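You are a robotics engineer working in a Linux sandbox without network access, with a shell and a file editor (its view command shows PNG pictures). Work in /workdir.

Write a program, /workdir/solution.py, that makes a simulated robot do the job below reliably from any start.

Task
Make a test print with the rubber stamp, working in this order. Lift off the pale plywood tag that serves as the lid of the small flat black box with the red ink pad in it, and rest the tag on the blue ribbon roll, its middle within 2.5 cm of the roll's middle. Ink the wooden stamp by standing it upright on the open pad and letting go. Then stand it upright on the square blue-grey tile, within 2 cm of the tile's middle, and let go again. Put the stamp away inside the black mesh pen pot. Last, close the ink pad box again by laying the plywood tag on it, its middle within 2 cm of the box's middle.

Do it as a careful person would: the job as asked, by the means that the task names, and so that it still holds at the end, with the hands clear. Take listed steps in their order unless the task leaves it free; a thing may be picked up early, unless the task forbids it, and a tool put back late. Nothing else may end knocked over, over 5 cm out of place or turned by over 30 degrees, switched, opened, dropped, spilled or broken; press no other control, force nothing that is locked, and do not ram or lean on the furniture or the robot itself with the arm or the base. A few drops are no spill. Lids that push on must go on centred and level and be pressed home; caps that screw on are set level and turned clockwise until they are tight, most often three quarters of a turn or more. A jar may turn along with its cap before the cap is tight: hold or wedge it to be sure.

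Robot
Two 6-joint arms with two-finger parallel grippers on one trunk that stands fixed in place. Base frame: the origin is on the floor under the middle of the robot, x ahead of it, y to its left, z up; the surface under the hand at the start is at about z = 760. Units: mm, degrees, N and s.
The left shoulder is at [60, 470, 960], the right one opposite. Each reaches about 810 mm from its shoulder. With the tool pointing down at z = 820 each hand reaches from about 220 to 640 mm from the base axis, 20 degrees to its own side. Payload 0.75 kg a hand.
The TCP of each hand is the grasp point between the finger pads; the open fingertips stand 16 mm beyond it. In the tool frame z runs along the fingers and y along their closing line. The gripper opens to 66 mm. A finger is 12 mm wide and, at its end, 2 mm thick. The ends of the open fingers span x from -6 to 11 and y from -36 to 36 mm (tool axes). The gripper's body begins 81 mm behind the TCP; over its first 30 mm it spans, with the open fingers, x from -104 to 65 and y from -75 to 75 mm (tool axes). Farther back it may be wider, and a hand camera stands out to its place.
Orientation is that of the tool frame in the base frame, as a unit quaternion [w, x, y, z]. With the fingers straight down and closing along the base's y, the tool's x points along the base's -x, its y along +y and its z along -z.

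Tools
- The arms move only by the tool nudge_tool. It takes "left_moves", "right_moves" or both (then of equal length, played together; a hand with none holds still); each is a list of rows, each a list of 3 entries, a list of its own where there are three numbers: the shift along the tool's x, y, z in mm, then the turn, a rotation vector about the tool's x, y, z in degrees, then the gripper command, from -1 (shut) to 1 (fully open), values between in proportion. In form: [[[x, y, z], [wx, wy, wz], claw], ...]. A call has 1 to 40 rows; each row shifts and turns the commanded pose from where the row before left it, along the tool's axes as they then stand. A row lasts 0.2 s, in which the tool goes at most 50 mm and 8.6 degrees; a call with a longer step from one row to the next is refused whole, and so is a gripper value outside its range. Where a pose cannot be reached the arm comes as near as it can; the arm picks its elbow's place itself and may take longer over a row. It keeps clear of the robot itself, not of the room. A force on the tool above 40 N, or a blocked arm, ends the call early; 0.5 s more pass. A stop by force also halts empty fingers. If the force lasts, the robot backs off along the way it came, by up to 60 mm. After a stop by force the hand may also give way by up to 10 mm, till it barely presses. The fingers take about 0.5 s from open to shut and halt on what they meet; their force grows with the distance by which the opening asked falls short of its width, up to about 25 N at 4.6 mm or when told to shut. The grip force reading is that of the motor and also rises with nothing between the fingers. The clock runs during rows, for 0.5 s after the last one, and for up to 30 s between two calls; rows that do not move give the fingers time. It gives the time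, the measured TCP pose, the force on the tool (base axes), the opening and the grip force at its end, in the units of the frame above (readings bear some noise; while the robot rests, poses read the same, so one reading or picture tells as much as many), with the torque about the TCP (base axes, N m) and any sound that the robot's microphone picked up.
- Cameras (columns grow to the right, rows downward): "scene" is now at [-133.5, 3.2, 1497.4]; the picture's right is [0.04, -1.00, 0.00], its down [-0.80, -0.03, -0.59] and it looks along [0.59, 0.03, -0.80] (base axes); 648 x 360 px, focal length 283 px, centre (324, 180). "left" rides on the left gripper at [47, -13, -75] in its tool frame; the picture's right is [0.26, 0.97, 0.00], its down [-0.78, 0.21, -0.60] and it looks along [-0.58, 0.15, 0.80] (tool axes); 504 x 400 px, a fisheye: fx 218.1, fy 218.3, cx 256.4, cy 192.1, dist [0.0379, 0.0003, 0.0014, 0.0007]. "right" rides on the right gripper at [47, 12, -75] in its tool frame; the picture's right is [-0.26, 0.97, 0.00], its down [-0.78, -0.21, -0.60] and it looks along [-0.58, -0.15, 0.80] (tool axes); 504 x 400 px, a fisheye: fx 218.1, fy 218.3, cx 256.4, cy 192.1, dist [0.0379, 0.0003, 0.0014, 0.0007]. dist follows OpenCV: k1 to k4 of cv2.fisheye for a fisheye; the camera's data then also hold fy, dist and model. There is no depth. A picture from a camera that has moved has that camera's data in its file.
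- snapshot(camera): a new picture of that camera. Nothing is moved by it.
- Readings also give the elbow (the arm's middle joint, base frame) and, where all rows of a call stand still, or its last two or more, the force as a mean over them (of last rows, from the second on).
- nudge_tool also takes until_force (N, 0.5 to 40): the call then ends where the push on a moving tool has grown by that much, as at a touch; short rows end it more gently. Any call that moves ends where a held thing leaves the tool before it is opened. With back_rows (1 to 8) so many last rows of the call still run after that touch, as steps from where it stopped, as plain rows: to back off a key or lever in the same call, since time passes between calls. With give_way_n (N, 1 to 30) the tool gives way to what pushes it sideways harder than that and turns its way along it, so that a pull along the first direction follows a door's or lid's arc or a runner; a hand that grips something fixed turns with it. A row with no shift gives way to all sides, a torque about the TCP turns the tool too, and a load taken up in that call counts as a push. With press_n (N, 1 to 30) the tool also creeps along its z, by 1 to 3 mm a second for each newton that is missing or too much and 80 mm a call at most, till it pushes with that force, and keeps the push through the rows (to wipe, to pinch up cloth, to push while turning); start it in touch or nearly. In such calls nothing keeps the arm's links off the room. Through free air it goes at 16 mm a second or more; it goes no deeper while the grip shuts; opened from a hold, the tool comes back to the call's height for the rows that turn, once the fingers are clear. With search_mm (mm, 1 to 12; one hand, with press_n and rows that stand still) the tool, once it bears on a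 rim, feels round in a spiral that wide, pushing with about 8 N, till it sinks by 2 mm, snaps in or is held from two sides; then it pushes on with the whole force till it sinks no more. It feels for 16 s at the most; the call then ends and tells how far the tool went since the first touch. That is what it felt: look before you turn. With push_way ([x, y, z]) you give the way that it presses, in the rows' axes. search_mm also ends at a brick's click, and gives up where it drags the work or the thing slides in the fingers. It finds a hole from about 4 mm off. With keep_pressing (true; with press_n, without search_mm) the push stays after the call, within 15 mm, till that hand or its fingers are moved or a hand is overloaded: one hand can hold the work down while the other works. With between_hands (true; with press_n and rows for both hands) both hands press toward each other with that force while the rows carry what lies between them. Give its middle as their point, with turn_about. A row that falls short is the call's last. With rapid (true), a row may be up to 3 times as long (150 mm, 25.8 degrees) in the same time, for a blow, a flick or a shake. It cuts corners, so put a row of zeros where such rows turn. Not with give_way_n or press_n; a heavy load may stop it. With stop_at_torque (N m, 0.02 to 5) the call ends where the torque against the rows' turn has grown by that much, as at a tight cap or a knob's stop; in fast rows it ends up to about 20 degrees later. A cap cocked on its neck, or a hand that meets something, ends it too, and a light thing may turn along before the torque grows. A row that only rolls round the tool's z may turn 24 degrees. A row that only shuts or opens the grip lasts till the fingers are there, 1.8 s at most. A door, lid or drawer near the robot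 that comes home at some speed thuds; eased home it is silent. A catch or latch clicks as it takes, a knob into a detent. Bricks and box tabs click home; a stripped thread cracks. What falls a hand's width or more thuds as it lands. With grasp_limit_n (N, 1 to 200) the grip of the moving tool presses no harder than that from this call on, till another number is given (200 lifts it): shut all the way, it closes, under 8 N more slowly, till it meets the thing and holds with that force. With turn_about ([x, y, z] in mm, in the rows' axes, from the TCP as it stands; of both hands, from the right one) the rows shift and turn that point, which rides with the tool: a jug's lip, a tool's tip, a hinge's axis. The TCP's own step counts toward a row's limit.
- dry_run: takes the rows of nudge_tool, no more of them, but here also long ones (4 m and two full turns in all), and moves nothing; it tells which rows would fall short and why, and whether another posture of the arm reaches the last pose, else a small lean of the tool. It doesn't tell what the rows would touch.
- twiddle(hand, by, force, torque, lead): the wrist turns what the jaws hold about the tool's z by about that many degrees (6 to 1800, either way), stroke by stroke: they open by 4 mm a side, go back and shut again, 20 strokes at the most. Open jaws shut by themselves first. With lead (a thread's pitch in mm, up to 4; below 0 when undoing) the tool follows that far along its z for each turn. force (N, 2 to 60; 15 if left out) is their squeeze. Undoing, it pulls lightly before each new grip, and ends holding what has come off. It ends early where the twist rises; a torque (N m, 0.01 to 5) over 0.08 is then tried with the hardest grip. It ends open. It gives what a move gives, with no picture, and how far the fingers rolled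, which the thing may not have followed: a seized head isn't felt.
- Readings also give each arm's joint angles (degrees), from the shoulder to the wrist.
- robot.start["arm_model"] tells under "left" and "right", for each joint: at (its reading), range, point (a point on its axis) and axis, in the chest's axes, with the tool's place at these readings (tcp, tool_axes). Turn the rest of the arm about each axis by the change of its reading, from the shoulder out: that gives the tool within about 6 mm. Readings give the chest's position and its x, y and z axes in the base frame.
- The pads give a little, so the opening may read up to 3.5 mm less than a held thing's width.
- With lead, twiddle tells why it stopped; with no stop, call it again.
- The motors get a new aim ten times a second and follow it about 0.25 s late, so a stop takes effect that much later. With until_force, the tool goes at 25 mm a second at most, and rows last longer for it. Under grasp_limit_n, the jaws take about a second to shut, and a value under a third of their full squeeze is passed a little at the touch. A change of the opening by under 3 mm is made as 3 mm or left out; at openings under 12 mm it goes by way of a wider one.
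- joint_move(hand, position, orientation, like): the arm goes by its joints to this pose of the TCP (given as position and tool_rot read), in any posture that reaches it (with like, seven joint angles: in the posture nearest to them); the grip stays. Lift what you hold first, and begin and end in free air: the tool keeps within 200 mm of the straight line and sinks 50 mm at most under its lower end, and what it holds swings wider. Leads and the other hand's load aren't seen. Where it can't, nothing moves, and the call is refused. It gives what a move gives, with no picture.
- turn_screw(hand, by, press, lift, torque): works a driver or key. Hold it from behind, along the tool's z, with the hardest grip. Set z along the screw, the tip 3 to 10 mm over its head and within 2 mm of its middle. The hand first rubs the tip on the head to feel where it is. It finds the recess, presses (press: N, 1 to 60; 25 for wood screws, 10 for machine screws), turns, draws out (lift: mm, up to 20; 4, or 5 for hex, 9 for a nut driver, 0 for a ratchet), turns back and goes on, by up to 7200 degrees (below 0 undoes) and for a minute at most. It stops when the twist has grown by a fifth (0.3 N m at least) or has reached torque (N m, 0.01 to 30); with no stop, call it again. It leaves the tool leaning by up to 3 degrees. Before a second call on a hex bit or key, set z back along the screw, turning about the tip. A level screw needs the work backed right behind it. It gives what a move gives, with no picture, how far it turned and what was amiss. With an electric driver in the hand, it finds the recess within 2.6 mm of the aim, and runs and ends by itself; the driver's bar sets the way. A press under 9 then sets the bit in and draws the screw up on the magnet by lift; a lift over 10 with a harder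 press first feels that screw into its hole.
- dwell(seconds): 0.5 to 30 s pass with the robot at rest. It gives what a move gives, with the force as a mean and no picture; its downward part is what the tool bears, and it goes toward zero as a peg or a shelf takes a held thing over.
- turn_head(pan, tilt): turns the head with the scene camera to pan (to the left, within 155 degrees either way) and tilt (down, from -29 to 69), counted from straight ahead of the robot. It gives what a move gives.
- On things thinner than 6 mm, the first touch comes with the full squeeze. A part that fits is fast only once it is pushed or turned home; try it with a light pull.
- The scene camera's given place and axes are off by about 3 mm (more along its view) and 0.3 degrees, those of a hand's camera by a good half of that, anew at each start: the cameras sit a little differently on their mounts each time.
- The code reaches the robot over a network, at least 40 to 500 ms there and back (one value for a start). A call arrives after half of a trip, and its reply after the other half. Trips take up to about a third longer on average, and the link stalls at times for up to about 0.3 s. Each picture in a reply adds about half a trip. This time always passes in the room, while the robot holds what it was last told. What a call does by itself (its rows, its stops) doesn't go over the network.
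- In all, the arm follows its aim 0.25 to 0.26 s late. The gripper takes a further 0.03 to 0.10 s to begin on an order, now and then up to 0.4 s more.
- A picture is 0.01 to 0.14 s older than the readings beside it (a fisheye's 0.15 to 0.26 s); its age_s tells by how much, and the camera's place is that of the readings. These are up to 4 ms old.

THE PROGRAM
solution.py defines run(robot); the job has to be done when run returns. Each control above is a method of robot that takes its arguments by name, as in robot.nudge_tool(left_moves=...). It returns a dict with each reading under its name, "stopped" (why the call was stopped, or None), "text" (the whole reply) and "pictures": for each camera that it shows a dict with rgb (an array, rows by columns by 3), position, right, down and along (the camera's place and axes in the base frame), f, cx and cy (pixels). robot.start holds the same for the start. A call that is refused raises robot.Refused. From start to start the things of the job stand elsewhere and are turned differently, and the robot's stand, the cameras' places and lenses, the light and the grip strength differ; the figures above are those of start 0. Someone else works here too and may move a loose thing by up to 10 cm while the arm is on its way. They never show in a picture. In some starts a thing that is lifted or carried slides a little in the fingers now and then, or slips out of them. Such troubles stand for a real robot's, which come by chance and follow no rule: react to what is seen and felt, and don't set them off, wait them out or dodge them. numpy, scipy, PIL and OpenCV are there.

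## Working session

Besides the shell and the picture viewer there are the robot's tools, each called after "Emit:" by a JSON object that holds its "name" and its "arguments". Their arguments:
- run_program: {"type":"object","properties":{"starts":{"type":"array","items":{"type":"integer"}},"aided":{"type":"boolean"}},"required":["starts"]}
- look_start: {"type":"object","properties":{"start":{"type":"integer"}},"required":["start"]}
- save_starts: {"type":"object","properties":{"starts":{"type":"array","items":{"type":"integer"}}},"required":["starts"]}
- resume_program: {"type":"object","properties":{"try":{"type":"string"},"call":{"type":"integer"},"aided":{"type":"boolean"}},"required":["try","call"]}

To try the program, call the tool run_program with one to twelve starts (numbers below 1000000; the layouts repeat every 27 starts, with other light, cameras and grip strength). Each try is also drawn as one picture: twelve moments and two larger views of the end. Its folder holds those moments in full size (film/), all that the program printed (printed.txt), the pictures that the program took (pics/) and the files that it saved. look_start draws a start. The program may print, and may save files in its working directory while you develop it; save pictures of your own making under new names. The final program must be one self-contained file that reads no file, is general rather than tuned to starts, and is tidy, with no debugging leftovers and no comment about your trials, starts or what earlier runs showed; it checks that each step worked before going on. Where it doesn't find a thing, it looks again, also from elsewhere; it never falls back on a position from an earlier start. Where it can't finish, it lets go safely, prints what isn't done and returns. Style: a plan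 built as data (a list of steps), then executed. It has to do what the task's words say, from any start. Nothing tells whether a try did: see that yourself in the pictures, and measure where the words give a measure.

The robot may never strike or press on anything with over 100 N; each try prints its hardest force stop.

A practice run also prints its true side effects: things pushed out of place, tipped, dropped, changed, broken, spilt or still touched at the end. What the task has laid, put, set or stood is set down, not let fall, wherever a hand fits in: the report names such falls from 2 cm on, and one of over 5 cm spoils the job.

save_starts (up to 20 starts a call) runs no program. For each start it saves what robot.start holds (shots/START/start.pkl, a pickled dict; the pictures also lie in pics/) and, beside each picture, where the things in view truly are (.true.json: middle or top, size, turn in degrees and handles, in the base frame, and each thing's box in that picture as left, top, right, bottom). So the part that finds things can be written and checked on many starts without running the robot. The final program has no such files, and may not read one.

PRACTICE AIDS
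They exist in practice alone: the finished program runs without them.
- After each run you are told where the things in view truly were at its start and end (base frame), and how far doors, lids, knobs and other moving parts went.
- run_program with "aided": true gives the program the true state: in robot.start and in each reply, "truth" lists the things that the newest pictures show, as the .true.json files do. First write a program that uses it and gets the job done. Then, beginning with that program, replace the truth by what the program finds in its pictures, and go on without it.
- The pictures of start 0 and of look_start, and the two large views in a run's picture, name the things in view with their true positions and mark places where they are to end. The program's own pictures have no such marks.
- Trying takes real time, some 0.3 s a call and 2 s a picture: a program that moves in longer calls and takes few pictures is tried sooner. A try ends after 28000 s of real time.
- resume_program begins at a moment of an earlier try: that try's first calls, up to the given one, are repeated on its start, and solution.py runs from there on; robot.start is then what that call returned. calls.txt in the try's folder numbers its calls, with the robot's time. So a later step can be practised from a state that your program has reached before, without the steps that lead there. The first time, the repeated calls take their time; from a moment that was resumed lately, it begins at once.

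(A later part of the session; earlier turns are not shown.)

View /workdir/runs/012_start4/film.png

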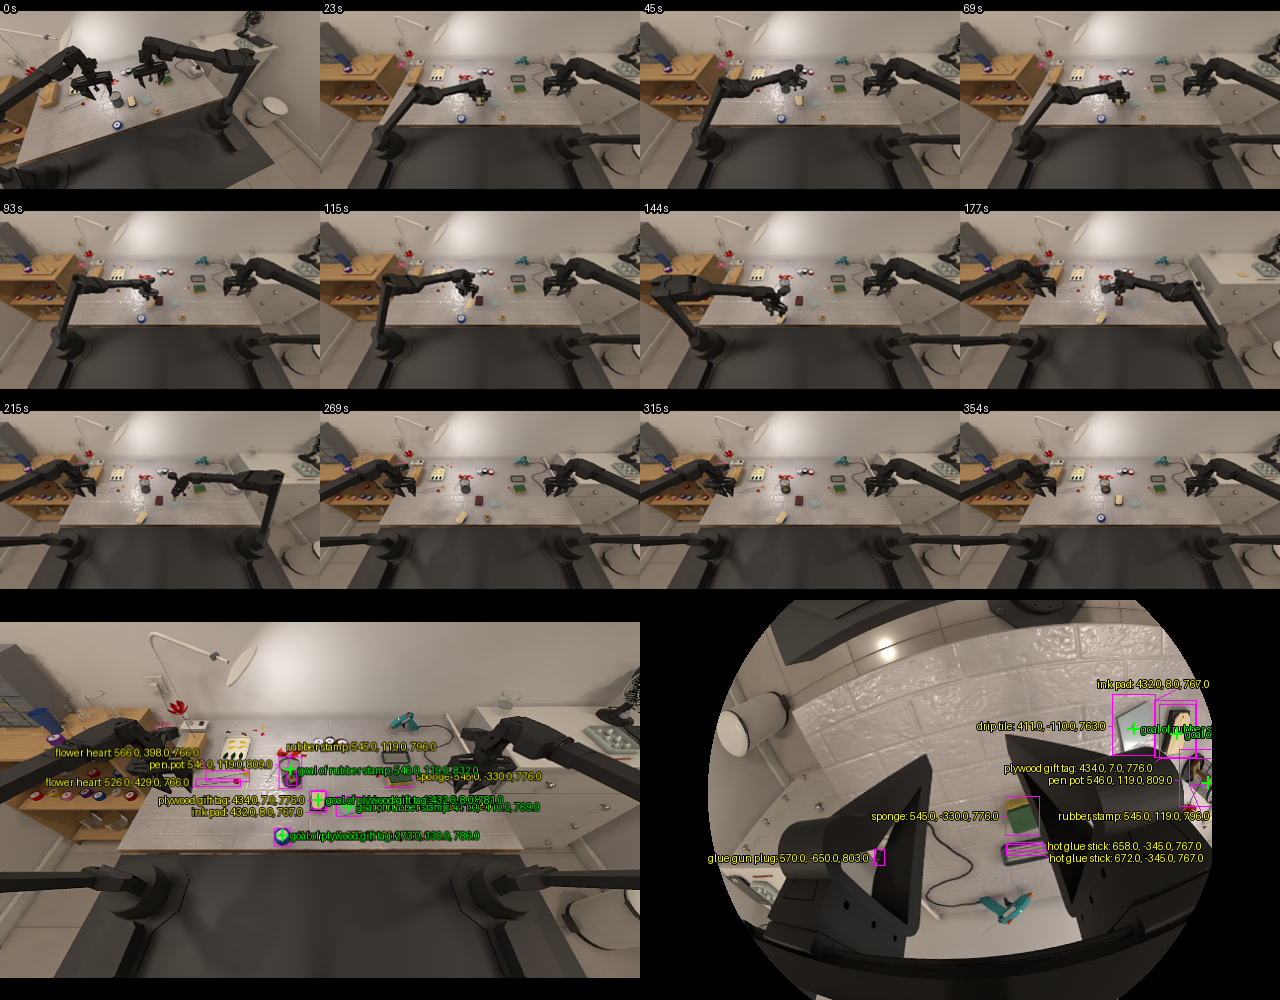

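```bash
cd /workdir && cat src/a_geometry.py src/b_things.py src/c_vision.py
```

```text
"""Make a test print with the rubber stamp.

PLAN (at the end of this file) lists what has to be put where. For each step the
program surveys the table with the scene camera, chooses a hand and a grasp that
serve both ends of the move, steers by the hand camera, and checks the outcome
before it goes on. Units are mm and degrees; a pose is a 4x4 matrix.
"""
import contextlib
import copy
import functools
import itertools
from dataclasses import dataclass

import cv2
import numpy as np
from scipy.spatial import ConvexHull
from scipy.spatial.transform import Rotation

X, Y, Z = np.eye(3)


class Setback(Exception):
    """Something did not go as expected; the step is tried afresh."""


class Slip(Setback):
    def __init__(self, thing):
        super().__init__(f"the {thing.name} slipped out of the fingers")
        self.thing = thing


# ------------------------------------------------------------------ geometry

def shift(*vector):
    pose = np.eye(4)
    pose[:3, 3] = np.hstack(vector)
    return pose


def turn(axis, degrees=1.0):
    pose = np.eye(4)
    pose[:3, :3] = Rotation.from_rotvec(np.radians(degrees) * np.asarray(axis, float)).as_matrix()
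    return pose


def raised(pose, height):
    return shift(0, 0, height) @ pose


def inverse(pose):
    return np.linalg.inv(pose)


def apply(pose, points):
    return points @ pose[:3, :3].T + pose[:3, 3]


def twisted(pose, twist):
    """The pose shifted by twist[:3] and turned about its own origin by twist[3:]."""
    result = turn(twist[3:]) @ pose
    result[:3, 3] = pose[:3, 3] + twist[:3]
    return result


def twist_between(start, end):
    rotation = Rotation.from_matrix(end[:3, :3] @ start[:3, :3].T)
    return np.r_[end[:3, 3] - start[:3, 3], rotation.as_rotvec(degrees=True)]


def size(vector):
    return np.linalg.norm(vector, axis=-1)


def unit(vector):
    return vector / (size(vector)[..., None] + 1e-12)


def lean_of(pose):
    """The angle between the pose's z and the vertical."""
    return np.degrees(np.arccos(np.minimum(np.abs(pose[..., 2, 2]), 1)))


def yaws(span, step, base=np.eye(4)):
    return [turn(Z, yaw) @ base for yaw in np.arange(0, span, step)]


def rectangle(length, width):
    return [(x * length / 2, y * width / 2) for x in (-1, 1) for y in (-1, 1)]


def prism(corners, *heights):
    return np.array([(x, y, z) for x, y in corners for z in heights], float)


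def lathe(*profile, sides=24):
    angles = np.arange(sides) * 2 * np.pi / sides
    return np.array([(r * np.cos(a), r * np.sin(a), z) for r, z in profile for a in angles])


class Solid:
    """A convex solid, given by its corners."""

    def __init__(self, corners):
        self.corners = corners
        planes = ConvexHull(corners).equations
        self.planes = planes[np.unique(planes.round(4), axis=0, return_index=True)[1]]

    def distance(self, points):
        return (points @ self.planes[:, :3].T + self.planes[:, 3]).max(-1)

    def blocks(self, eye, points, margin, reach):
        """Which rays from the eye meet the solid within reach (1 is at the point)."""
        height = self.planes[:, :3] @ eye + self.planes[:, 3] - margin
        rate = (points - eye) @ self.planes[:, :3].T + 1e-9
        crossing = -height / rate
        enter = np.where(rate < 0, crossing, 0).max(1)
        leave = np.where(rate > 0, crossing, np.inf).min(1)
        return enter < np.minimum(leave, reach)


def outline(parts, eye, spacing):
    """Points and tangents along the silhouette of convex parts, as seen from the eye."""
    ahead = unit(np.vstack(parts).mean(0) - eye)
    side = unit(np.cross(ahead, [0.3, 0.9, 0.1]))
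    axes = np.column_stack([side, np.cross(ahead, side), ahead])

    def flat(points):
        seen = (points - eye) @ axes
        return seen[:, :2] / np.maximum(seen[:, 2:], 1e-3)

    rims = [part[cv2.convexHull(flat(part).astype(np.float32), returnPoints=False).ravel()]
            for part in parts]
    points, tangents = [], []
    for rim in rims:
        edges = np.roll(rim, -1, 0) - rim
        ends = np.r_[0, np.cumsum(size(edges))]
        along = np.arange(spacing / 2, ends[-1], spacing)
        index = np.searchsorted(ends, along) - 1
        tangent = unit(edges[index])
        point = rim[index] + tangent * (along - ends[index])[:, None]
        free = np.ones(len(point), bool)
        for other in (flat(r) for r in rims if r is not rim):
            side = unit(np.roll(other, -1, 0) - other)
            offset = flat(point)[:, None] - other
            free &= (side[:, 0] * offset[..., 1] - side[:, 1] * offset[..., 0]).min(1) < -1e-3
        points.append(point[free])
        tangents.append(tangent[free])
    return np.vstack(points), np.vstack(tangents)


# -------------------------------------------------------------------- things

@dataclass(eq=False)
class Thing:
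    """A shape in its own frame: z is up, and the origin is the middle of its foot."""
    name: str
    height: float
    solids: list    # what it fills
    marks: list     # (colour, convex parts) whose outline shows in a picture
    rests: list     # the ways in which it can rest on a level surface

    def distance(self, points):
        return np.min([solid.distance(points) for solid in self.solids], axis=0)

    def skin(self):
        """Points all over its surface."""
        if self is POT:
            return lathe(*itertools.product((POT_BORE, POT_RADIUS), (98, 80, 60, 40, 20)), sides=48)
        points = []
        for solid in self.solids:
            for corners in solid.corners[ConvexHull(solid.corners).simplices]:
                count = int(size(corners - corners[[1, 2, 0]]).max() / 6) + 1
                points += [np.array([i, j, count - i - j]) @ corners / count
                           for i in range(count + 1) for j in range(count + 1 - i)]
        points = np.array(points)
        return points[np.unique((points / 3).round(), axis=0, return_index=True)[1]]

    def tilt(self, pose):
        """The rotation vector that would bring it from this pose to the nearest rest."""
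        up = max((rest[2, :3] for rest in self.rests), key=lambda up: up @ pose[2, :3])
        up = pose[:3, :3] @ up
        return unit(np.cross(up, Z)) * np.degrees(np.arccos(min(up[2], 1)))

    def settled(self, pose, level):
        """The pose in which it comes to rest on a surface so high over the table."""
        pose = twisted(pose, np.r_[0, 0, 0, self.tilt(pose)])
        return raised(pose, level - lowest(self.solids, pose))


TABLE_Z = 760.0
WORK_AREA = np.array([[190.0, -480.0], [720.0, 480.0]])


def lowest(solids, poses):
    """The height over the table of the solids' lowest point, for one pose or many."""
    corners = np.vstack([solid.corners for solid in solids])
    return (poses[..., 2, :3] @ corners.T).min(-1) + poses[..., 2, 3] - TABLE_Z


TAG_WIDTH, KNOB_WIDTH, POT_RADIUS, POT_BORE, POT_FLOOR = 50.0, 25.0, 41.0, 37.5, 4.0
TAG_FACE = [(-45, -12), (-33, -25), (45, -25), (45, 25), (-33, 25), (-45, 12)]
STAMP_PARTS = [prism(rectangle(49, 25), 4.6, 15.8), lathe((7, 15.8), (5.6, 35.8)),
               lathe((5.6, 35.8), (12.8, 50.4), (11.2, 60.3), (10, 62.2))]

TAG = Thing("tag", 3, [Solid(prism(TAG_FACE, 0, 3))],
            [("pale wood", [prism(TAG_FACE, 3)])], yaws(360, 12))
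STAMP = Thing("stamp", 65, [Solid(prism(rectangle(50, 26), 0, 16)), *map(Solid, STAMP_PARTS[1:])],
              [("wood", STAMP_PARTS)],
              yaws(180, 18) + yaws(360, 18, shift(0, 25, 13) @ turn(X, 90))
              + yaws(360, 18, shift(-25, 0, 28.5) @ turn(Y, 109)))
BOX = Thing("ink pad box", 15,
            [Solid(prism(rectangle(90, 60), 0, 12)), Solid(prism(rectangle(76, 46), 12, 15))],
            [("red", [prism(rectangle(74.7, 45), 12, 15.3)]),
             ("dark", [prism(rectangle(88.8, 59.1), 0.8, 11)])], yaws(180, 10))
TILE = Thing("tile", 6, [Solid(prism(rectangle(75, 75), 0, 6))],
             [("blue-grey", [prism(rectangle(73.6, 73.6), 4.3, 5.5)])], yaws(90, 10))
ROLL = Thing("ribbon roll", 25, [Solid(lathe((28.5, 0), (28.5, 25)))],
             [("blue", [lathe((28.6, 0), (28.6, 25.4))])], [np.eye(4)])
POT = Thing("pen pot", 98, [Solid(lathe((POT_RADIUS, 0), (POT_RADIUS, 98)))],
            [("dark", [lathe((40.8, 0), (40.8, 9.3))]),
             ("dark", [lathe((POT_RADIUS, 92), (POT_RADIUS, 97.2))])], [np.eye(4)])
THINGS = [ROLL, TILE, POT, TAG, BOX, STAMP]    # in the order in which they are searched for
SUPPORTS = [ROLL, TILE, BOX]

# One finger in the tool frame, by cross-sections: z, span in x, span in y beyond half the gap.
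FINGER_TIP = [(16.7, (-1.4, 8.4), (0, 1.6)), (-24, (-16, 16.6), (4, 19.4))]
FINGER_ROOT = [FINGER_TIP[1], (-44, (-23, 22), (5, 25)), (-64, (-30, 31), (5, 26)),
               (-81, (-25, 28), (5, 26))]
FINGER_END = [FINGER_TIP[0], (-12, (-11.7, 14.2), (2.8, 14.2))]
FINGERTIPS = np.array([3.5, 0, 16.5])
HOUSING = [Solid(prism(itertools.product(xs, ys), *zs)) for xs, ys, zs in (
    ((-38, 38), (-76, 76), (-81, -150)),      # gripper body
    ((-104, 0), (-50, 50), (-81, -150)),      # bracket
    ((30, 70), (-38, 38), (-58, -110)))]      # camera


def fingers(sections, gap):
    return [np.array([(x, side * (gap / 2 + y), z) for z, xs, ys in sections for x in xs for y in ys])
            for side in (-1, 1)]


@functools.lru_cache(maxsize=None)
def finger_solids(gap):
    return [Solid(corners) for corners in fingers(FINGER_TIP, gap) + fingers(FINGER_ROOT, gap)]
# -------------------------------------------------------------------- vision

def ramp(values, low, high):
    return np.clip((values - low) / (high - low), 0, 1).astype(np.float32)


class View:
    """A picture, its camera, and how strongly each pixel shows each colour."""

    def __init__(self, shot):
        self.rgb = np.asarray(shot["rgb"], np.float32)
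        self.focal = np.array([shot["f"], shot.get("fy", shot["f"])])
        self.centre = np.array([shot["cx"], shot["cy"]])
        self.close = shot.get("model") == "fisheye"    # taken from a hand
        self.lens = np.asarray(shot["dist"]) if self.close else None
        self.reach = 340 if self.close else np.inf     # how far off it tells where a thing is
        axes = np.column_stack([shot["right"], shot["down"], shot["along"]])
        self.pose = shift(shot["position"])
        self.pose[:3, :3] = Rotation.from_matrix(axes).as_matrix()
        self.screens = []    # (solid, pose in the camera's frame) of what rides in front of it
        self.colours = self._colours()

    def _colours(self):
        """Colours are judged against the table's, which takes out light and colour cast."""
        spots = table_grid(10).reshape(-1, 3)
        table = self.sample(self.rgb, self.project(spots[self.shows(spots)])[None])[0]
        table = table[table.mean(1) > 0.6 * np.percentile(table.mean(1), 85)]
        white, rgb = np.median(table, axis=0) + 5, self.rgb + 5
        exposed = np.minimum(white * (rgb / white).max(2, keepdims=True), 260)
        red, green, blue = np.moveaxis(np.log(rgb / exposed), 2, 0)
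        warm, leafy = red - blue, green - (red + blue) / 2
        bright = rgb.mean(2) / white.mean()
        woody = ramp(leafy, -0.06, 0) * ramp(leafy - 0.2 * warm, 0.11, 0.06)
        return {
            "pale wood": ramp(green - blue, 0.035, 0.11) * woody * ramp(bright, 0.5, 0.85),
            "wood": ramp(warm, 0.08, 0.36) * woody * ramp(bright, 0.15, 0.3),
            "blue-grey": (ramp(green - red, 0.03, 0.1) * ramp(leafy, 0.2, 0.12)
                          * ramp(warm, -0.5, -0.3) * ramp(bright, 0.3, 0.5)),
            "blue": ramp(-warm, 0.2, 0.9),
            "red": ramp(red - green, 0.2, 0.6),
            "dark": ((ramp(bright, 0.8, 0.5) + 0.7 * ramp(bright, 0.5, 0.25))
                     * ramp(np.abs(warm), 0.6, 0.35)),
        }

    def seen_from(self, pose):
        view = copy.copy(self)
        view.pose = pose
        return view

    @property
    def eye(self):
        return self.pose[:3, 3]

    def project(self, points):
        seen = (points - self.eye) @ self.pose[:3, :3]
        radius = size(seen[..., :2]) + 1e-9
        angle = np.arctan2(radius, seen[..., 2])
        if self.close:
            spread = angle * np.polyval([*self.lens[::-1], 1], angle ** 2)
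        else:
            spread = np.tan(np.minimum(angle, 1.5))
        return seen[..., :2] * (spread / radius)[..., None] * self.focal + self.centre

    def shows(self, points, border=5):
        pixels = self.project(points)
        inside = ((pixels > border) & (pixels < np.array(self.rgb.shape[1::-1]) - border)).all(-1)
        if self.close:
            inside &= size(pixels - self.centre) < 0.47 * self.rgb.shape[1] - border
        return inside

    @staticmethod
    def sample(image, pixels):
        pixels = pixels.astype(np.float32)
        return cv2.remap(image, pixels[..., 0], pixels[..., 1], cv2.INTER_LINEAR)

    def edges(self, colour, points, tangents, search):
        """Where the colour ends near each outline point: pixel, outward normal, found."""
        pixels = self.project(points)
        along = unit(self.project(points + 0.2 * tangents) - pixels)
        normals = np.column_stack([along[:, 1], -along[:, 0]])

        def across(image, offsets):
            return self.sample(image, pixels[:, None] + offsets[..., None] * normals[:, None])

        offsets = np.arange(-search - 2, search + 2.1, 0.5)
        profile = across(self.colours[colour], offsets[None])
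        profile = (profile[:, :-2] + profile[:, 1:-1] + profile[:, 2:]) / 3
        drop, offsets = profile[:, :-6] - profile[:, 6:], offsets[4:-4]
        best = np.argmax(drop * np.exp(-(offsets / (1.5 * search + 1)) ** 2), axis=1)
        offset = offsets[best]
        for _ in range(3):
            shades = across(self.rgb, offset[:, None] + np.arange(-3, 3.1, 0.5))
            outside = shades[:, -3:].mean(1)
            contrast = shades[:, :3].mean(1) - outside
            cover = ((shades[:, 3:-3].mean(1) - outside) * contrast).sum(1)
            offset = offset + np.clip(3.5 * (cover / (size(contrast) ** 2 + 1) - 0.5), -0.6, 0.6)
        found = drop[np.arange(len(best)), best] > 0.3
        return pixels + offset[:, None] * normals, normals, found


def table_grid(step, height=0.0):
    xs, ys = (np.arange(low, high, step) for low, high in WORK_AREA.T)
    return np.dstack(np.meshgrid(xs, ys, [TABLE_Z + height], indexing="ij"))


@dataclass(eq=False)
class Body:
    """A thing (or, without one, the hand with its camera) whose pose is to be fitted."""
    thing: Thing
    pose: np.ndarray
    doubt: tuple           # how far off the given pose may be, as a twist
    visible: int = 0       # outline points that nothing hides
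    matched: int = 0       # those of them that lie on an edge of the right colour

    @property
    def match(self):
        return self.matched / max(self.visible, 1)

    @property
    def found(self):
        return self.matched >= 8 and self.match >= 0.5


FIXED = (1e-3,) * 6
RESTING = (3, 3, 0.1, 0.05, 0.05, 4)
LOOSE = (10, 10, 10, 15, 15, 15)


def hidden(eye, points, screens, margin):
    """Which points lie behind one of the screens, given as (solid, pose)."""
    result = np.zeros(len(points), bool)
    reach = 1 - 5 / size(points - eye)
    for solid, pose in screens:
        back = inverse(pose)
        result |= solid.blocks(apply(back, eye), apply(back, points), margin, reach)
    return result


def visible_marks(view, thing, pose, screens, margin=1.5):
    """For each mark of the thing: its colour and the outline points in plain view."""
    spacing = max(1.5, 1.4 * size(pose[:3, 3] - view.eye) / view.focal[0])
    screens = [*screens, *((solid, view.pose @ at) for solid, at in view.screens)]
    for colour, parts in thing.marks:
        points, tangents = outline([apply(pose, part) for part in parts], view.eye, spacing)
        clear = view.shows(points) & ~hidden(view.eye, points, screens, margin)
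        if clear.any():
            yield colour, points[clear], tangents[clear]


def screens_of(poses, but=None):
    """The solids that hide what lies behind them; the pot's mesh doesn't."""
    return [(solid, pose) for thing, pose in poses.items() if thing not in (but, POT)
            for solid in thing.solids]


def fit(view, bodies, carrier=None, screens=(), searches=None):
    """Move the bodies, and the carrier of the camera, till outlines lie on picture edges."""
    searches = searches or ((16, 11, 8, 5, 3, 2, 2) if view.close else (4, 2, 2, 1.5))
    carrier = carrier or Body(None, np.eye(4), FIXED)
    everything = [carrier, *bodies]
    given = [body.pose for body in everything]
    mount = inverse(carrier.pose) @ view.pose
    stiffness = 1 / np.hstack([body.doubt for body in everything]) ** 2
    for search in searches:
        view = view.seen_from(carrier.pose @ mount)
        sightings = []
        for index, body in enumerate(bodies, 1):
            body.visible = body.matched = 0
            others = screens_of({b.thing: b.pose for b in bodies}, but=body.thing)
            for colour, points, tangents in visible_marks(view, body.thing, body.pose,
                                                          [*screens, *others]):
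                pixels, normals, found = view.edges(colour, points, tangents, search)
                body.visible += len(points)
                sightings.append((index, apply(inverse(body.pose), points[found]),
                                  pixels[found], normals[found]))
        for last in (False, False, True):
            view = view.seen_from(carrier.pose @ mount)
            normal = np.diag(stiffness)
            pull = -stiffness * np.hstack([twist_between(pose, body.pose)
                                           for pose, body in zip(given, everything)])
            for index, local, pixels, normals in sightings:
                body = everything[index]
                points = apply(body.pose, local)
                miss, *moved = [((view.project(points + 0.1 * axis) - pixels) * normals).sum(1)
                                for axis in (0 * X, X, Y, Z)]
                slope = (np.column_stack(moved) - miss[:, None]) / 0.1
                rows = np.zeros((len(miss), len(stiffness)))
                for slot, sign in ((0, -1), (index, 1)):
                    lever = np.radians(points - everything[slot].pose[:3, 3])
                    rows[:, 6 * slot:6 * slot + 6] = sign * np.c_[slope, np.cross(lever, slope)]
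                weighted = rows.T / (1 + (miss / (0.3 * search)) ** 2)
                normal += weighted @ rows
                pull -= weighted @ miss
                body.matched += int(last * (np.abs(miss) < 1.2).sum())
            for body, step in zip(everything, np.linalg.solve(normal, pull).reshape(-1, 6)):
                body.pose = twisted(body.pose, step)


def candidates(view, thing, others):
    """Poses in which the thing might rest, the likeliest first, each with its score."""
    cell, reach, half = 2.0, 16, 75
    grid = table_grid(cell)
    pixels, shown = view.project(grid), view.shows(grid) & (size(grid - view.eye) < view.reach)

    def footprint(parts, origin, shape):
        mask = np.zeros(shape, np.uint8)
        for part in parts:
            rays = part - view.eye
            ground = view.eye + rays * ((TABLE_Z - view.eye[2]) / np.minimum(rays[:, 2:], -1))
            corners = np.clip((ground - origin)[:, 1::-1] / cell, -2000, 2000) * 16
            cv2.fillConvexPoly(mask, cv2.convexHull(corners.astype(np.int32)), 1, shift=4)
        return mask

    if thing is STAMP and TAG in others:
        tag = footprint([apply(others[TAG], TAG.solids[0].corners)], grid[0, 0], shown.shape)
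        shown &= cv2.dilate(tag, np.ones((3, 3))) == 0
    maps = {colour: np.minimum(view.sample(view.colours[colour], pixels), shown)
            for colour, _ in thing.marks}
    main = maps[thing.marks[0][0]]
    blobs = cv2.GaussianBlur(main, (0, 0), 7) - cv2.GaussianBlur(main, (0, 0), 20)
    peaks = np.argwhere((blobs == cv2.dilate(blobs, np.ones((21, 21)))) & (blobs > 0.08))
    peaks = sorted(peaks, key=lambda peak: -blobs[tuple(peak)])[:4 + 40 // len(thing.rests)]
    maps = {colour: np.pad(image, half + reach) for colour, image in maps.items()}
    band = cv2.getStructuringElement(cv2.MORPH_ELLIPSE, (9, 9))
    found = []
    for row, column in peaks:
        spot, span = grid[row, column], 2 * (half + reach) + 1
        level = support_level(thing, spot, others)
        for rest in thing.rests:
            middle = apply(rest, Z * (thing is not POT) * thing.height / 2)
            seen = spot + (view.eye - spot) * (level + middle[2]) / (view.eye[2] - TABLE_Z)
            pose = shift(seen - middle) @ rest
            score = 0
            for colour, parts in thing.marks:
                mask = footprint([apply(pose, part) for part in parts], spot - half * cell,
                                 (2 * half + 1,) * 2)
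                inner, outer = mask - cv2.erode(mask, band), cv2.dilate(mask, band) - mask
                kernel = inner / (inner.sum() + 1.0) - outer / (outer.sum() + 1.0)
                window = maps[colour][row:row + span, column:column + span]
                score += cv2.matchTemplate(window, kernel.astype(np.float32), cv2.TM_CCORR)
            best = np.array(np.unravel_index(np.argmax(score), score.shape))
            found.append((score.max() / len(thing.marks), shift((best - reach) * cell, 0) @ pose))
    return sorted(found, key=lambda item: -item[0])


def support_level(thing, spot, others):
    """Height over the table of whatever the thing would rest on at this spot."""
    if thing is TAG and BOX not in others:
        return BOX.height
    if thing not in (TAG, STAMP):
        return 0.0
    under = [other.height for other, pose in others.items() if other in SUPPORTS
             and other.distance(apply(inverse(pose), np.r_[spot[:2], TABLE_Z + 3])) < 0]
    return max(under, default=0.0)




def find(view, thing, others, known=None):
    """The pose of the thing in this picture, or None. It is most likely where it was known to be."""
    guesses = [pose for score, pose in candidates(view, thing, others)[:4] if score > 0.3]
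    if thing is BOX and TAG in others:
        guesses.append(BOX.settled(others[TAG], 0))
    options = [(pose, -0.2 * (lean_of(pose) > 30 and not view.close)) for pose in guesses]
    if known is not None:
        options.append((known, 0.2))
    slack = (3, 1, 1) if view.close else FIXED[:3]    # a hand camera's own pose is less sure
    doubts = [(10, 10, *slack, 10)] + [LOOSE] * (view.close and thing in (TAG, STAMP))
    found = []
    for (guess, credit), doubt in itertools.product(options, doubts):
        body = Body(thing, guess, doubt)
        fit(view, [body], screens=screens_of(others))
        if not body.found or (view.close and body.matched < 40):
            continue
        change = twist_between(guess, body.pose)
        if doubt is LOOSE:
            credit -= 0.15
        elif guess is known and not view.close and size(change) < 18:
            change *= 0    # the scene camera can't tell it any better
        else:
            change[2:5] = 0
        found.append((body.match + credit, twisted(guess, change)))
    return max(found, key=lambda item: item[0])[1] if found else None
```

```bash
cd /workdir && cat src/d_arm.py src/e_bench.py src/f_planning.py
```

```text
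# ---------------------------------------------------------------------- arms

DOWN = np.diag([-1.0, 1.0, -1.0, 1.0])    # fingers down, hand camera on the near side
FULL_GAP = 66.0
SHOULDER_LEAD = 1.3    # a rising shoulder sticks till its aim is this far ahead


class Arm:
    """One arm: its kinematics, its readings, and how they differ from the truth."""

    def __init__(self, robot, name, side):
        self.robot, self.name = robot, name
        model = robot.start["arm_model"][name]
        shoulder, elbow, wrist = np.array(model["point"])[[1, 3, 5]]
        self.shoulder = shoulder + robot.start["chest position"]
        self.upper, self.fore, self.hand = size(np.diff([shoulder, elbow, wrist, model["tcp"]],
                                                        axis=0))
        self.note(robot.start)
        self.aim = self.sent = self.read    # the pose aimed at, without and with that lead
        self.opening = FULL_GAP
        self.parking = shift(300, 400 * side, 1000) @ DOWN
        self.picture = View(robot.start["pictures"][name])    # the latest one
        self.mount = inverse(self.read) @ self.picture.pose
        self.error = np.zeros(6)    # twist from the read pose to the true one
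        self.sighted = False        # whether that twist has been measured yet
        self.load = None            # the thing in the fingers
        self.grasp = None           # the tool's pose in the frame of the load

    def note(self, reply):
        self.read = shift(reply[f"{self.name}_position"])
        self.read[:3, :3] = Rotation.from_quat(
            np.roll(reply[f"{self.name}_tool_rot"], -1)).as_matrix()
        self.gap = reply[f"{self.name}_finger_gap"]

    @property
    def pose(self):
        return twisted(self.read, self.error)

    def as_read(self, pose):
        return twisted(pose, -self.error)

    def joints(self, poses):
        """Waist, shoulder, elbow and wrist angles that come nearest to these poses."""
        offset = poses[..., :3, 3] - self.hand * poses[..., :3, 2] - self.shoulder
        waist = np.arctan2(offset[..., 1], offset[..., 0])
        cosine = ((size(offset) ** 2 - self.upper ** 2 - self.fore ** 2)
                  / (2 * self.upper * self.fore))
        elbow = np.arccos(np.clip(cosine, -1, 0.985))
        shoulder = (np.arctan2(size(offset[..., :2]), offset[..., 2])
                    - np.arctan2(self.fore * np.sin(elbow), self.upper + self.fore * np.cos(elbow)))
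        forearm = Rotation.from_euler("ZY", np.stack([waist, shoulder + elbow], -1)).as_matrix()
        hand = np.swapaxes(forearm, -1, -2) @ poses[..., :3, :3]
        wrist = [np.arctan2(hand[..., 1, 2], hand[..., 0, 2]),
                 np.arccos(np.clip(hand[..., 2, 2], -1, 1)),
                 np.arctan2(hand[..., 2, 1], -hand[..., 2, 0])]
        return np.degrees(np.stack([waist, shoulder, elbow, *wrist], -1))

    def pose_at(self, joints):
        waist, shoulder, elbow, roll, pitch, spin = joints
        return (shift(self.shoulder) @ turn(Z, waist) @ turn(Y, shoulder) @ shift(self.upper * Z)
                @ turn(Y, elbow) @ shift(self.fore * Z) @ turn(Z, roll) @ turn(Y, pitch)
                @ turn(Z, spin) @ shift(self.hand * Z))

    def strain(self, poses):
        """How awkward the arm is in these poses; infinite where it can't work."""
        _, shoulder, elbow, roll, pitch, spin = np.moveaxis(self.joints(poses), -1, 0)
        cost = (np.maximum(45 - elbow, 0) ** 2 / 120 + np.maximum(35 - pitch, 0) ** 2 / 150
                + np.maximum(np.abs(spin) - 60, 0) / 50)
        works = ((elbow > 20) & (elbow < 150) & (shoulder < 79) & (np.abs(roll) < 110)
                 & (pitch > 12) & (pitch < 118) & (np.abs(spin) < 160))
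        return np.where(works, cost, np.inf)

    def line(self, start, end, pace=20.0):
        """Poses from start to end, turning the way the joints do, gently at both ends."""
        first, last = self.joints(start), self.joints(end)
        count = int(max(size(end[:3, 3] - start[:3, 3]) / pace,
                        size(twist_between(start, end)[3:]) / 4,
                        np.abs(last - first).max() / 4.5)) + 1
        poses = []
        for part in np.arange(1, count + 1) / count:
            part -= 0.6 * np.sin(2 * np.pi * part) / (2 * np.pi)
            pose = self.pose_at(first + part * (last - first))
            pose[:3, 3] = start[:3, 3] + part * (end[:3, 3] - start[:3, 3])
            poses.append(self.pose_at(self.joints(pose)))
        return poses

    def play(self, poses, leads=0.0, openings=None):
        """Send the aim through these poses, one row each."""
        todo = list(zip(poses, np.broadcast_to(leads, len(poses)),
                        openings or [self.opening] * len(poses)))
        for first in range(0, len(todo), 40):
            rows, sent = [], self.sent
            for pose, lead, opening in todo[first:first + 40]:
                before, sent = sent, self.pose_at(self.joints(pose) - (0, lead, 0, 0, 0, 0))
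                step = twist_between(np.eye(4), inverse(before) @ sent)
                rows.append([step[:3].tolist(), step[3:].tolist(), 2 * opening / FULL_GAP - 1])
            try:
                reply = self.robot.nudge_tool(**{f"{self.name}_moves": rows})
            except self.robot.Refused as refusal:
                raise Setback(f"the {self.name} arm refused to move: {refusal}") from refusal
            self.note(reply)
            self.aim, self.sent, self.opening = pose, sent, opening
            if reply["stopped"]:
                self.aim = self.sent = self.read
            if self.load and self.gap < KNOB_WIDTH / 3:
                lost, self.load = self.load, None
                raise Slip(lost)
            if reply["stopped"]:
                raise Setback(f"the {self.name} arm was stopped: {reply['stopped']}")

    def follow(self, waypoints, pace=20.0):
        """Go through true poses, to within the joints' friction."""
        stops = [self.aim]
        for pose in map(self.as_read, waypoints):
            if size(twist_between(stops[-1], pose)) > 0.5:
                stops.append(pose)
        poses = [pose for start, end in zip(stops, stops[1:])
                 for pose in self.line(start, end, pace)]
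        if poses:
            rising = np.diff(self.joints(np.array([self.aim, *poses]))[:, 1]) < 0
            self.play(poses + poses[-1:], SHOULDER_LEAD * np.r_[rising, rising[-1]])

    def rise(self, height):
        self.follow([twisted(raised(self.aim, height), self.error)], pace=10.0)

    def lower(self, target, within=0.9, beyond=0.0):
        """Come down to a true pose, or till the tool bears on something; gives the height left.

        The joints stick, so the aim only ever goes down, by what is still missing.
        """
        stuck = 0.0
        for _ in range(20):
            miss = (target - self.pose)[:3, 3]
            height, lag = -miss[2], (self.read - self.aim)[2, 3]
            bearing = (stuck > 4 and lag > 9) or (stuck > 2 and beyond > 0 and height < 3)
            if bearing or height + beyond < within:
                break
            if height > 9:
                drop = min(height - (5 if height < 18 else 11), 25) + max(-lag, 0)
            else:
                drop = np.clip(height + beyond, 1.5, 2.7) + max(-lag, 0)
            aim, before = self.as_read(target), self.read[2, 3]
            aim[:3, 3] = self.aim[:3, 3] + np.r_[miss[:2] * np.clip(height / 15, 0, 0.9), -drop]
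            poses = self.line(self.aim, aim, pace=8.0)
            self.play(poses + poses[-1:])
            stuck = stuck + drop if before - self.read[2, 3] < 0.3 * drop else 0.0
        return (self.pose - target)[2, 3]

    def grip(self, opening):
        """Work the jaws in a few steps, with the downward push eased."""
        steps = int(np.clip(abs(opening - self.gap) / 8, 1, 4))
        openings = np.clip(np.linspace(self.gap, opening, steps + 1)[1:], 0, FULL_GAP).tolist()
        self.play([self.aim] * (steps + 2), SHOULDER_LEAD / 2, openings + [opening] * 2)

    def view(self, tool, with_load=True):
        """The latest picture as if taken at this tool pose, with what the hand puts in its way."""
        screens = [(solid, np.eye(4)) for solid in finger_solids(round(self.gap))]
        if self.load and with_load:
            screens += [(solid, inverse(self.grasp)) for solid in self.load.solids]
        view = self.picture.seen_from(tool @ self.mount)
        view.screens = [(solid, inverse(self.mount) @ pose) for solid, pose in screens]
        return view

    def snap(self):
        """Take a picture, and measure in it how the load sits in the fingers."""
        self.picture = View(self.robot.snapshot(camera=self.name)["pictures"][self.name])
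        if self.load:
            self.check_load()
        return self.view(self.pose)

    def check_load(self):
        """The load is sought as it was taken, and then as if it had slid or swung."""
        view, bodies = self.view(np.eye(4), with_load=False), []
        for slide, swing in itertools.product((0, -9, 9), (0, -20, 20)):
            slip = shift(FINGERTIPS + slide * X) @ turn(Y, swing) @ shift(-FINGERTIPS)
            bodies.append(Body(self.load, slip @ inverse(self.grasp), (3, 1, 3, 2, 5, 3)))
            fit(view, bodies[-1:])
            if bodies[0].match > 0.7:
                break
        body = max(bodies, key=lambda body: body.match + 0.1 * (body is bodies[0]))
        if body.match > 0.4:
            self.grasp = inverse(body.pose)

    def calibrate(self):
        """Find the camera's place on the hand, from the outline of the fingertips."""
        ends = Thing("fingers", 0, [], [("dark", [end]) for end in fingers(FINGER_END, self.gap)], [])
        body = Body(ends, np.eye(4), (1.5, 1.5, 1.5, 0.01, 0.01, 0.01))
        self.snap()
        fit(self.picture.seen_from(self.mount), [body], searches=(10, 6, 4, 3, 2, 2))
        if body.match > 0.4:
            self.mount = inverse(body.pose) @ self.mount
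# ------------------------------------------------------- keeping track of things

class Bench:
    """The table as the robot knows it, and the ways to get to know it."""

    def __init__(self, robot):
        self.robot = robot
        self.arms = [Arm(robot, "left", 1), Arm(robot, "right", -1)]
        self.poses = {}        # where each thing that is not held was last seen
        self.seen = set()      # the things found since a hand last went to work
        self.fallen = set()    # the things that slipped, and have not been set down since
        self.head = None
        self.scene = View(robot.start["pictures"]["scene"])    # the latest one

    def others(self, *things):
        return {other: pose for other, pose in self.poses.items() if other not in things}

    def holder(self, thing):
        return next((arm for arm in self.arms if arm.load is thing), None)

    def forget(self, thing):
        del self.poses[thing]
        self.seen.discard(thing)

    def snap(self, head):
        if head != self.head:
            self.robot.turn_head(pan=head[0], tilt=head[1])
            self.head = head
        self.scene = View(self.robot.snapshot(camera="scene")["pictures"]["scene"])
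        return self.scene

    def note(self, view, things):
        """Take the poses of these things from the picture, as far as it shows them."""
        for thing in things:
            pose = find(view, thing, self.others(thing), self.poses.get(thing))
            if pose is None and thing is STAMP and self.pot_shows_stamp(view):
                pose = raised(self.poses[POT], POT_FLOOR)
            if pose is not None:
                self.poses[thing] = pose
                self.seen.add(thing)

    def pot_shows_stamp(self, view):
        if view.close or POT not in self.seen:
            return False
        floor = apply(self.poses[POT], lathe((8, 10), (16, 10), (24, 10), (30, 10)))
        return (view.shows(floor).all()
                and view.sample(view.colours["wood"], view.project(floor)[None]).mean() > 0.2)

    def register(self, arm, focus, offset=(0, 0), loose=None):
        """Fit the hand and the things near it to its picture; gives a score and their bodies."""
        hand = Body(None, shift(*offset, 0) @ arm.pose,
                    (4, 4, 4, 0.7, 0.7, 0.7) if arm.sighted else (10, 10, 8, 2, 2, 2))
        view, bodies = arm.view(hand.pose), {}
        for thing, pose in self.poses.items():
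            if thing is focus or size(pose[:3, 3] - view.eye) < view.reach:
                askew = thing is loose or size(thing.tilt(pose)) > 3
                bodies[thing] = Body(thing, pose, LOOSE if askew else RESTING)
        fit(view, list(bodies.values()), hand)
        return sum(body.matched for body in bodies.values()) - 25 * bool(loose), hand, bodies

    def look(self, arm, focus):
        """Correct the poses of the hand and of the things near it by a hand picture."""
        view = arm.snap()
        tries = [self.register(arm, focus)]
        bodies = tries[0][2]
        if not arm.sighted or (focus and not bodies[focus].found):
            tries += [self.register(arm, focus, offset) for offset in rectangle(36, 36)]
        if focus is TAG and bodies[TAG].match < 0.85:
            tries.append(self.register(arm, focus, loose=TAG))
        _, hand, bodies = max(tries, key=lambda result: result[0])
        if focus and not bodies[focus].found:
            self.forget(focus)
            self.note(view, [focus])
            arm.error, arm.sighted = np.zeros(6), False
            raise Setback(f"the {focus.name} is not where it was")
        arm.error, arm.sighted = twist_between(arm.read, hand.pose), True
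        self.poses.update({thing: body.pose for thing, body in bodies.items() if body.found})
        self.seen.update(thing for thing in bodies if thing is focus)
        moved = [thing for thing, body in bodies.items()
                 if thing in (POT, STAMP) and body.visible > 50 and body.match < 0.3]
        self.note(arm.view(arm.pose), moved)

    def clearance(self, things, tool, gap, load=None):
        """The room between these things and the hand with its load, given as (thing, pose)."""
        poses = {thing: self.poses[thing] for thing in things
                 if size((self.poses[thing] - tool)[:2, 3]) < 230}
        if not poses:
            return np.inf
        skins = np.vstack([apply(pose, thing.skin) for thing, pose in poses.items()])
        local = apply(inverse(tool), skins)
        rooms = [solid.distance(local).min() for solid in finger_solids(round(gap)) + HOUSING]
        tips = apply(tool, np.vstack(fingers(FINGER_TIP[:1], gap)))
        rooms += [thing.distance(apply(inverse(pose), tips)).min() for thing, pose in poses.items()]
        if load:
            rooms.append(load[0].distance(apply(inverse(load[1]), skins)).min())
        return min(rooms)
# ------------------------------------------------------------ choosing a move

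def pinch(spot, yaw, pitch, depth):
    """The tool pose that closes on a spot lying so deep behind the fingertips."""
    return shift(spot) @ turn(Z, yaw) @ DOWN @ turn(Y, pitch) @ shift(depth * Z - FINGERTIPS)


@dataclass
class Handling:
    """How a thing is taken."""
    width: float      # of the part that is gripped
    opening: float    # of the jaws on the way to it
    leeway: tuple     # how far off the tool may be along its x and y, and too low
    grasps: list      # (tool pose in the thing's frame, cost)


def knob_grasps(pitches, depth, dislike):
    """Grasps from all round, but for those in which the hand would meet the stamp's block."""
    grasps = [(pinch((0, 0, 50.5), yaw, pitch, depth), (min(abs(pitch), 90) / dislike) ** 2)
              for yaw in range(0, 360, 15) for pitch in pitches]
    block = STAMP.skin[STAMP.skin[:, 2] < 17]
    return [(grasp, cost) for grasp, cost in grasps
            if all(solid.distance(apply(inverse(grasp), block)).min() > 1
                   for solid in finger_solids(KNOB_WIDTH) + HOUSING)]


def edge_grasps():
    """The tag is best taken off its middle, where the fingertips pass beside the roll."""
    return [(pinch((along, 0, tips + 5 * abs(np.sin(np.radians(pitch)))), yaw, pitch, 0),
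             along_cost + tips_cost + (pitch / 20) ** 2)
            for along, along_cost in ((-23, 0), (23, 0), (-29, 5), (0, 5), (37, 5))
            for tips, tips_cost in ((-1.0, 0), (0.6, 4))
            for yaw in (0, 180) for pitch in range(-40, 41, 8)]


HANDLING = {
    TAG: Handling(TAG_WIDTH, 58, (6, 3.2, 1.7), edge_grasps()),
    STAMP: Handling(KNOB_WIDTH, 42, (3.2, 5.5, 5), knob_grasps(range(-150, 151, 10), 10, 25)),
}
# For the pot the knob is held near the fingertips, so that the stamp reaches far down.
POT_GRASPS = knob_grasps(range(-18, 19, 6), 7, 8)
POT_LEAN = 20    # the most that the fingers may lean in the pot
THROAT = np.array([0.5, 0, -18.5])    # the fingers fit into the pot up to this point of the tool


@dataclass
class Move:
    """One hand takes a thing and puts it down."""
    arm: Arm
    thing: Thing
    grasp: np.ndarray    # the tool's pose in the thing's frame
    onto: Thing          # None for the bare table
    berth: np.ndarray    # the thing's pose in the frame of that support, or in the base frame
    cost: float


def berths(thing, onto):
    """The poses, in the frame of its support, in which the thing may be put, with their cost."""
    if onto is POT:
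        return [(raised(pose, POT_FLOOR + 15), 0) for pose in yaws(360, 30)]
    top = shift(0, 0, onto.height)
    if onto is not BOX:
        return [(top @ pose, 0) for pose in yaws(360, 15)]
    if thing is TAG:
        return [(top, 0), (top @ turn(Z, 180), 3)]
    return [(top @ pose, 5 * pose[1, 0] ** 2) for pose in yaws(360, 15)]


def table_berths(thing, spot, now):
    """The same for a spot on the table, given the thing's present pose.

    A stamp that lies on its side may be stood on an edge, from which it tips upright,
    or failing that be laid down with its knob toward the robot.
    """
    ways = [(pose, 0) for pose in yaws(360, 30)]
    if thing is STAMP and lean_of(now) > 45:
        ways += [(pose, 5) for tip in (18 * X, -18 * X, 28 * Y, -28 * Y)
                 for pose in yaws(360, 30, turn(tip))]
        lying = shift(-now[:3, 3]) @ STAMP.settled(now, 0)
        ways += [(pose, 60 + 30 * pose[0, 2]) for pose in yaws(360, 30, lying)]
    ways = [(shift(spot) @ pose, cost) for pose, cost in ways]
    return [(raised(pose, -lowest(thing.solids, pose)), cost) for pose, cost in ways]


def free_spots(bench, thing):
    """Bare places on the table, those that are nearest to both shoulders first."""
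    spots = [np.array([x, y, TABLE_Z]) for x in range(280, 500, 25) for y in range(-250, 251, 25)]
    taken = [apply(pose, other.skin)[:, :2] for other, pose in bench.others(thing).items()]
    around = lathe((10, 0), (25, 0), (45, 0), sides=12)
    clutter = np.max([bench.scene.colours[name] for name in ("wood", "blue", "red", "dark")], axis=0)
    spots = [spot for spot in spots
             if all(size(points - spot[:2]).min() > 50 for points in taken)
             and View.sample(clutter, bench.scene.project(spot + around)[None]).mean() < 0.1]
    return sorted(spots, key=lambda spot: max(size(spot - arm.shoulder) for arm in bench.arms))


def effort(arm, thing, tools, rise, least_height):
    """The arm's strain at these tool poses and over them; infinite if the table is in the way."""
    clear = ((lowest(finger_solids(HANDLING[thing].opening), tools) > least_height)
             & (lowest(HOUSING, tools) > 12) & (lean_of(tools) < 53))
    return np.where(clear, (arm.strain(tools) + arm.strain(raised(tools, rise))) / 2, np.inf)


def fits(bench, thing, pose, grasp, onto=False, room=3.0):
    """Whether the hand has room at the thing, and doesn't dig into what the thing rests on.

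    With onto, the thing is yet to be put there and needs room itself.
    """
    tool, handling, others = pose @ grasp, HANDLING[thing], bench.others(thing)
    under = [other for other, at in others.items() if other in SUPPORTS
             and other.distance(apply(inverse(at) @ pose, thing.skin)).min() < 3]
    beside = [other for other in others if other not in under and other is not onto]
    load = None if onto is False else (thing, pose)
    return (bench.clearance(beside, tool, handling.opening, load) > room
            and all(bench.clearance(under, tool, gap) > room - 4.6
                    for gap in (handling.opening, handling.width)))


def arm_moves(bench, arm, thing, source, onto, places):
    """The moves that are within this arm's reach, the easiest first."""
    grasps = ([(arm.grasp, 0)] if source is None
              else POT_GRASPS if onto is POT else HANDLING[thing].grasps)
    grasps, costs = map(np.array, zip(*grasps))
    starts = arm.pose[None] if source is None else source @ grasps
    if source is not None:
        costs = costs + effort(arm, thing, starts, 50, 0.3)
    usable = np.isfinite(costs) & ((onto is not POT) | (lean_of(grasps) < POT_LEAN))
    if not usable.any():
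        return
    grasps, costs, starts = grasps[usable], costs[usable], starts[usable]
    goals, extras = map(np.array, zip(*places))
    frame = bench.poses[onto] if onto else np.eye(4)
    ends = (frame @ goals[:, None] @ grasps).reshape(-1, 4, 4)
    spins = arm.joints(ends)[:, 5].reshape(len(goals), -1) - arm.joints(starts)[:, 5]
    totals = (effort(arm, thing, ends, 105 if onto is POT else 50, -2).reshape(spins.shape)
              + costs + extras[:, None] + np.abs(spins) / 200)
    takes = functools.lru_cache(maxsize=None)(
        lambda column: source is None or fits(bench, thing, source, grasps[column]))
    order = np.argsort(totals, None)[:np.isfinite(totals).sum()]
    for row, column in zip(*np.unravel_index(order, totals.shape)):
        if takes(column):
            yield Move(arm, thing, grasps[column], onto, goals[row], totals[row, column])


def best_move(bench, thing, source, onto, places):
    """The easiest move from the source pose (None if the thing is held) to one of the places."""
    frame, found = bench.poses[onto] if onto else np.eye(4), []
    for arm in bench.arms if source is not None else [bench.holder(thing)]:
        moves = itertools.islice(arm_moves(bench, arm, thing, source, onto, places), 400)
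        found += itertools.islice(
            (move for move in moves if fits(bench, thing, frame @ move.berth, move.grasp, onto)), 1)
    return min(found, key=lambda move: move.cost, default=None)


def table_moves(bench, thing):
    """Moves that put the thing on the bare table."""
    arm = bench.holder(thing)
    now = arm.pose @ inverse(arm.grasp) if arm else bench.poses[thing]
    for spot in free_spots(bench, thing)[:30]:
        move = best_move(bench, thing, None if arm else now, None, table_berths(thing, spot, now))
        if move:
            yield move


def plan_move(bench, thing, onto):
    """The next move toward the goal: straight there, or to the table for a fresh grasp."""
    source, places = bench.poses.get(thing), berths(thing, onto)
    direct = best_move(bench, thing, source, onto, places)
    if direct:
        return direct
    relays = []
    for first in itertools.islice(table_moves(bench, thing), 10):
        second = best_move(bench, thing, thing.settled(first.berth, 0), onto, places)
        if second or (source is not None and lean_of(source) > 45):
            relays.append((first.cost + (second.cost if second else 30), first))
    return min(relays, key=lambda relay: relay[0])[1] if relays else None
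```

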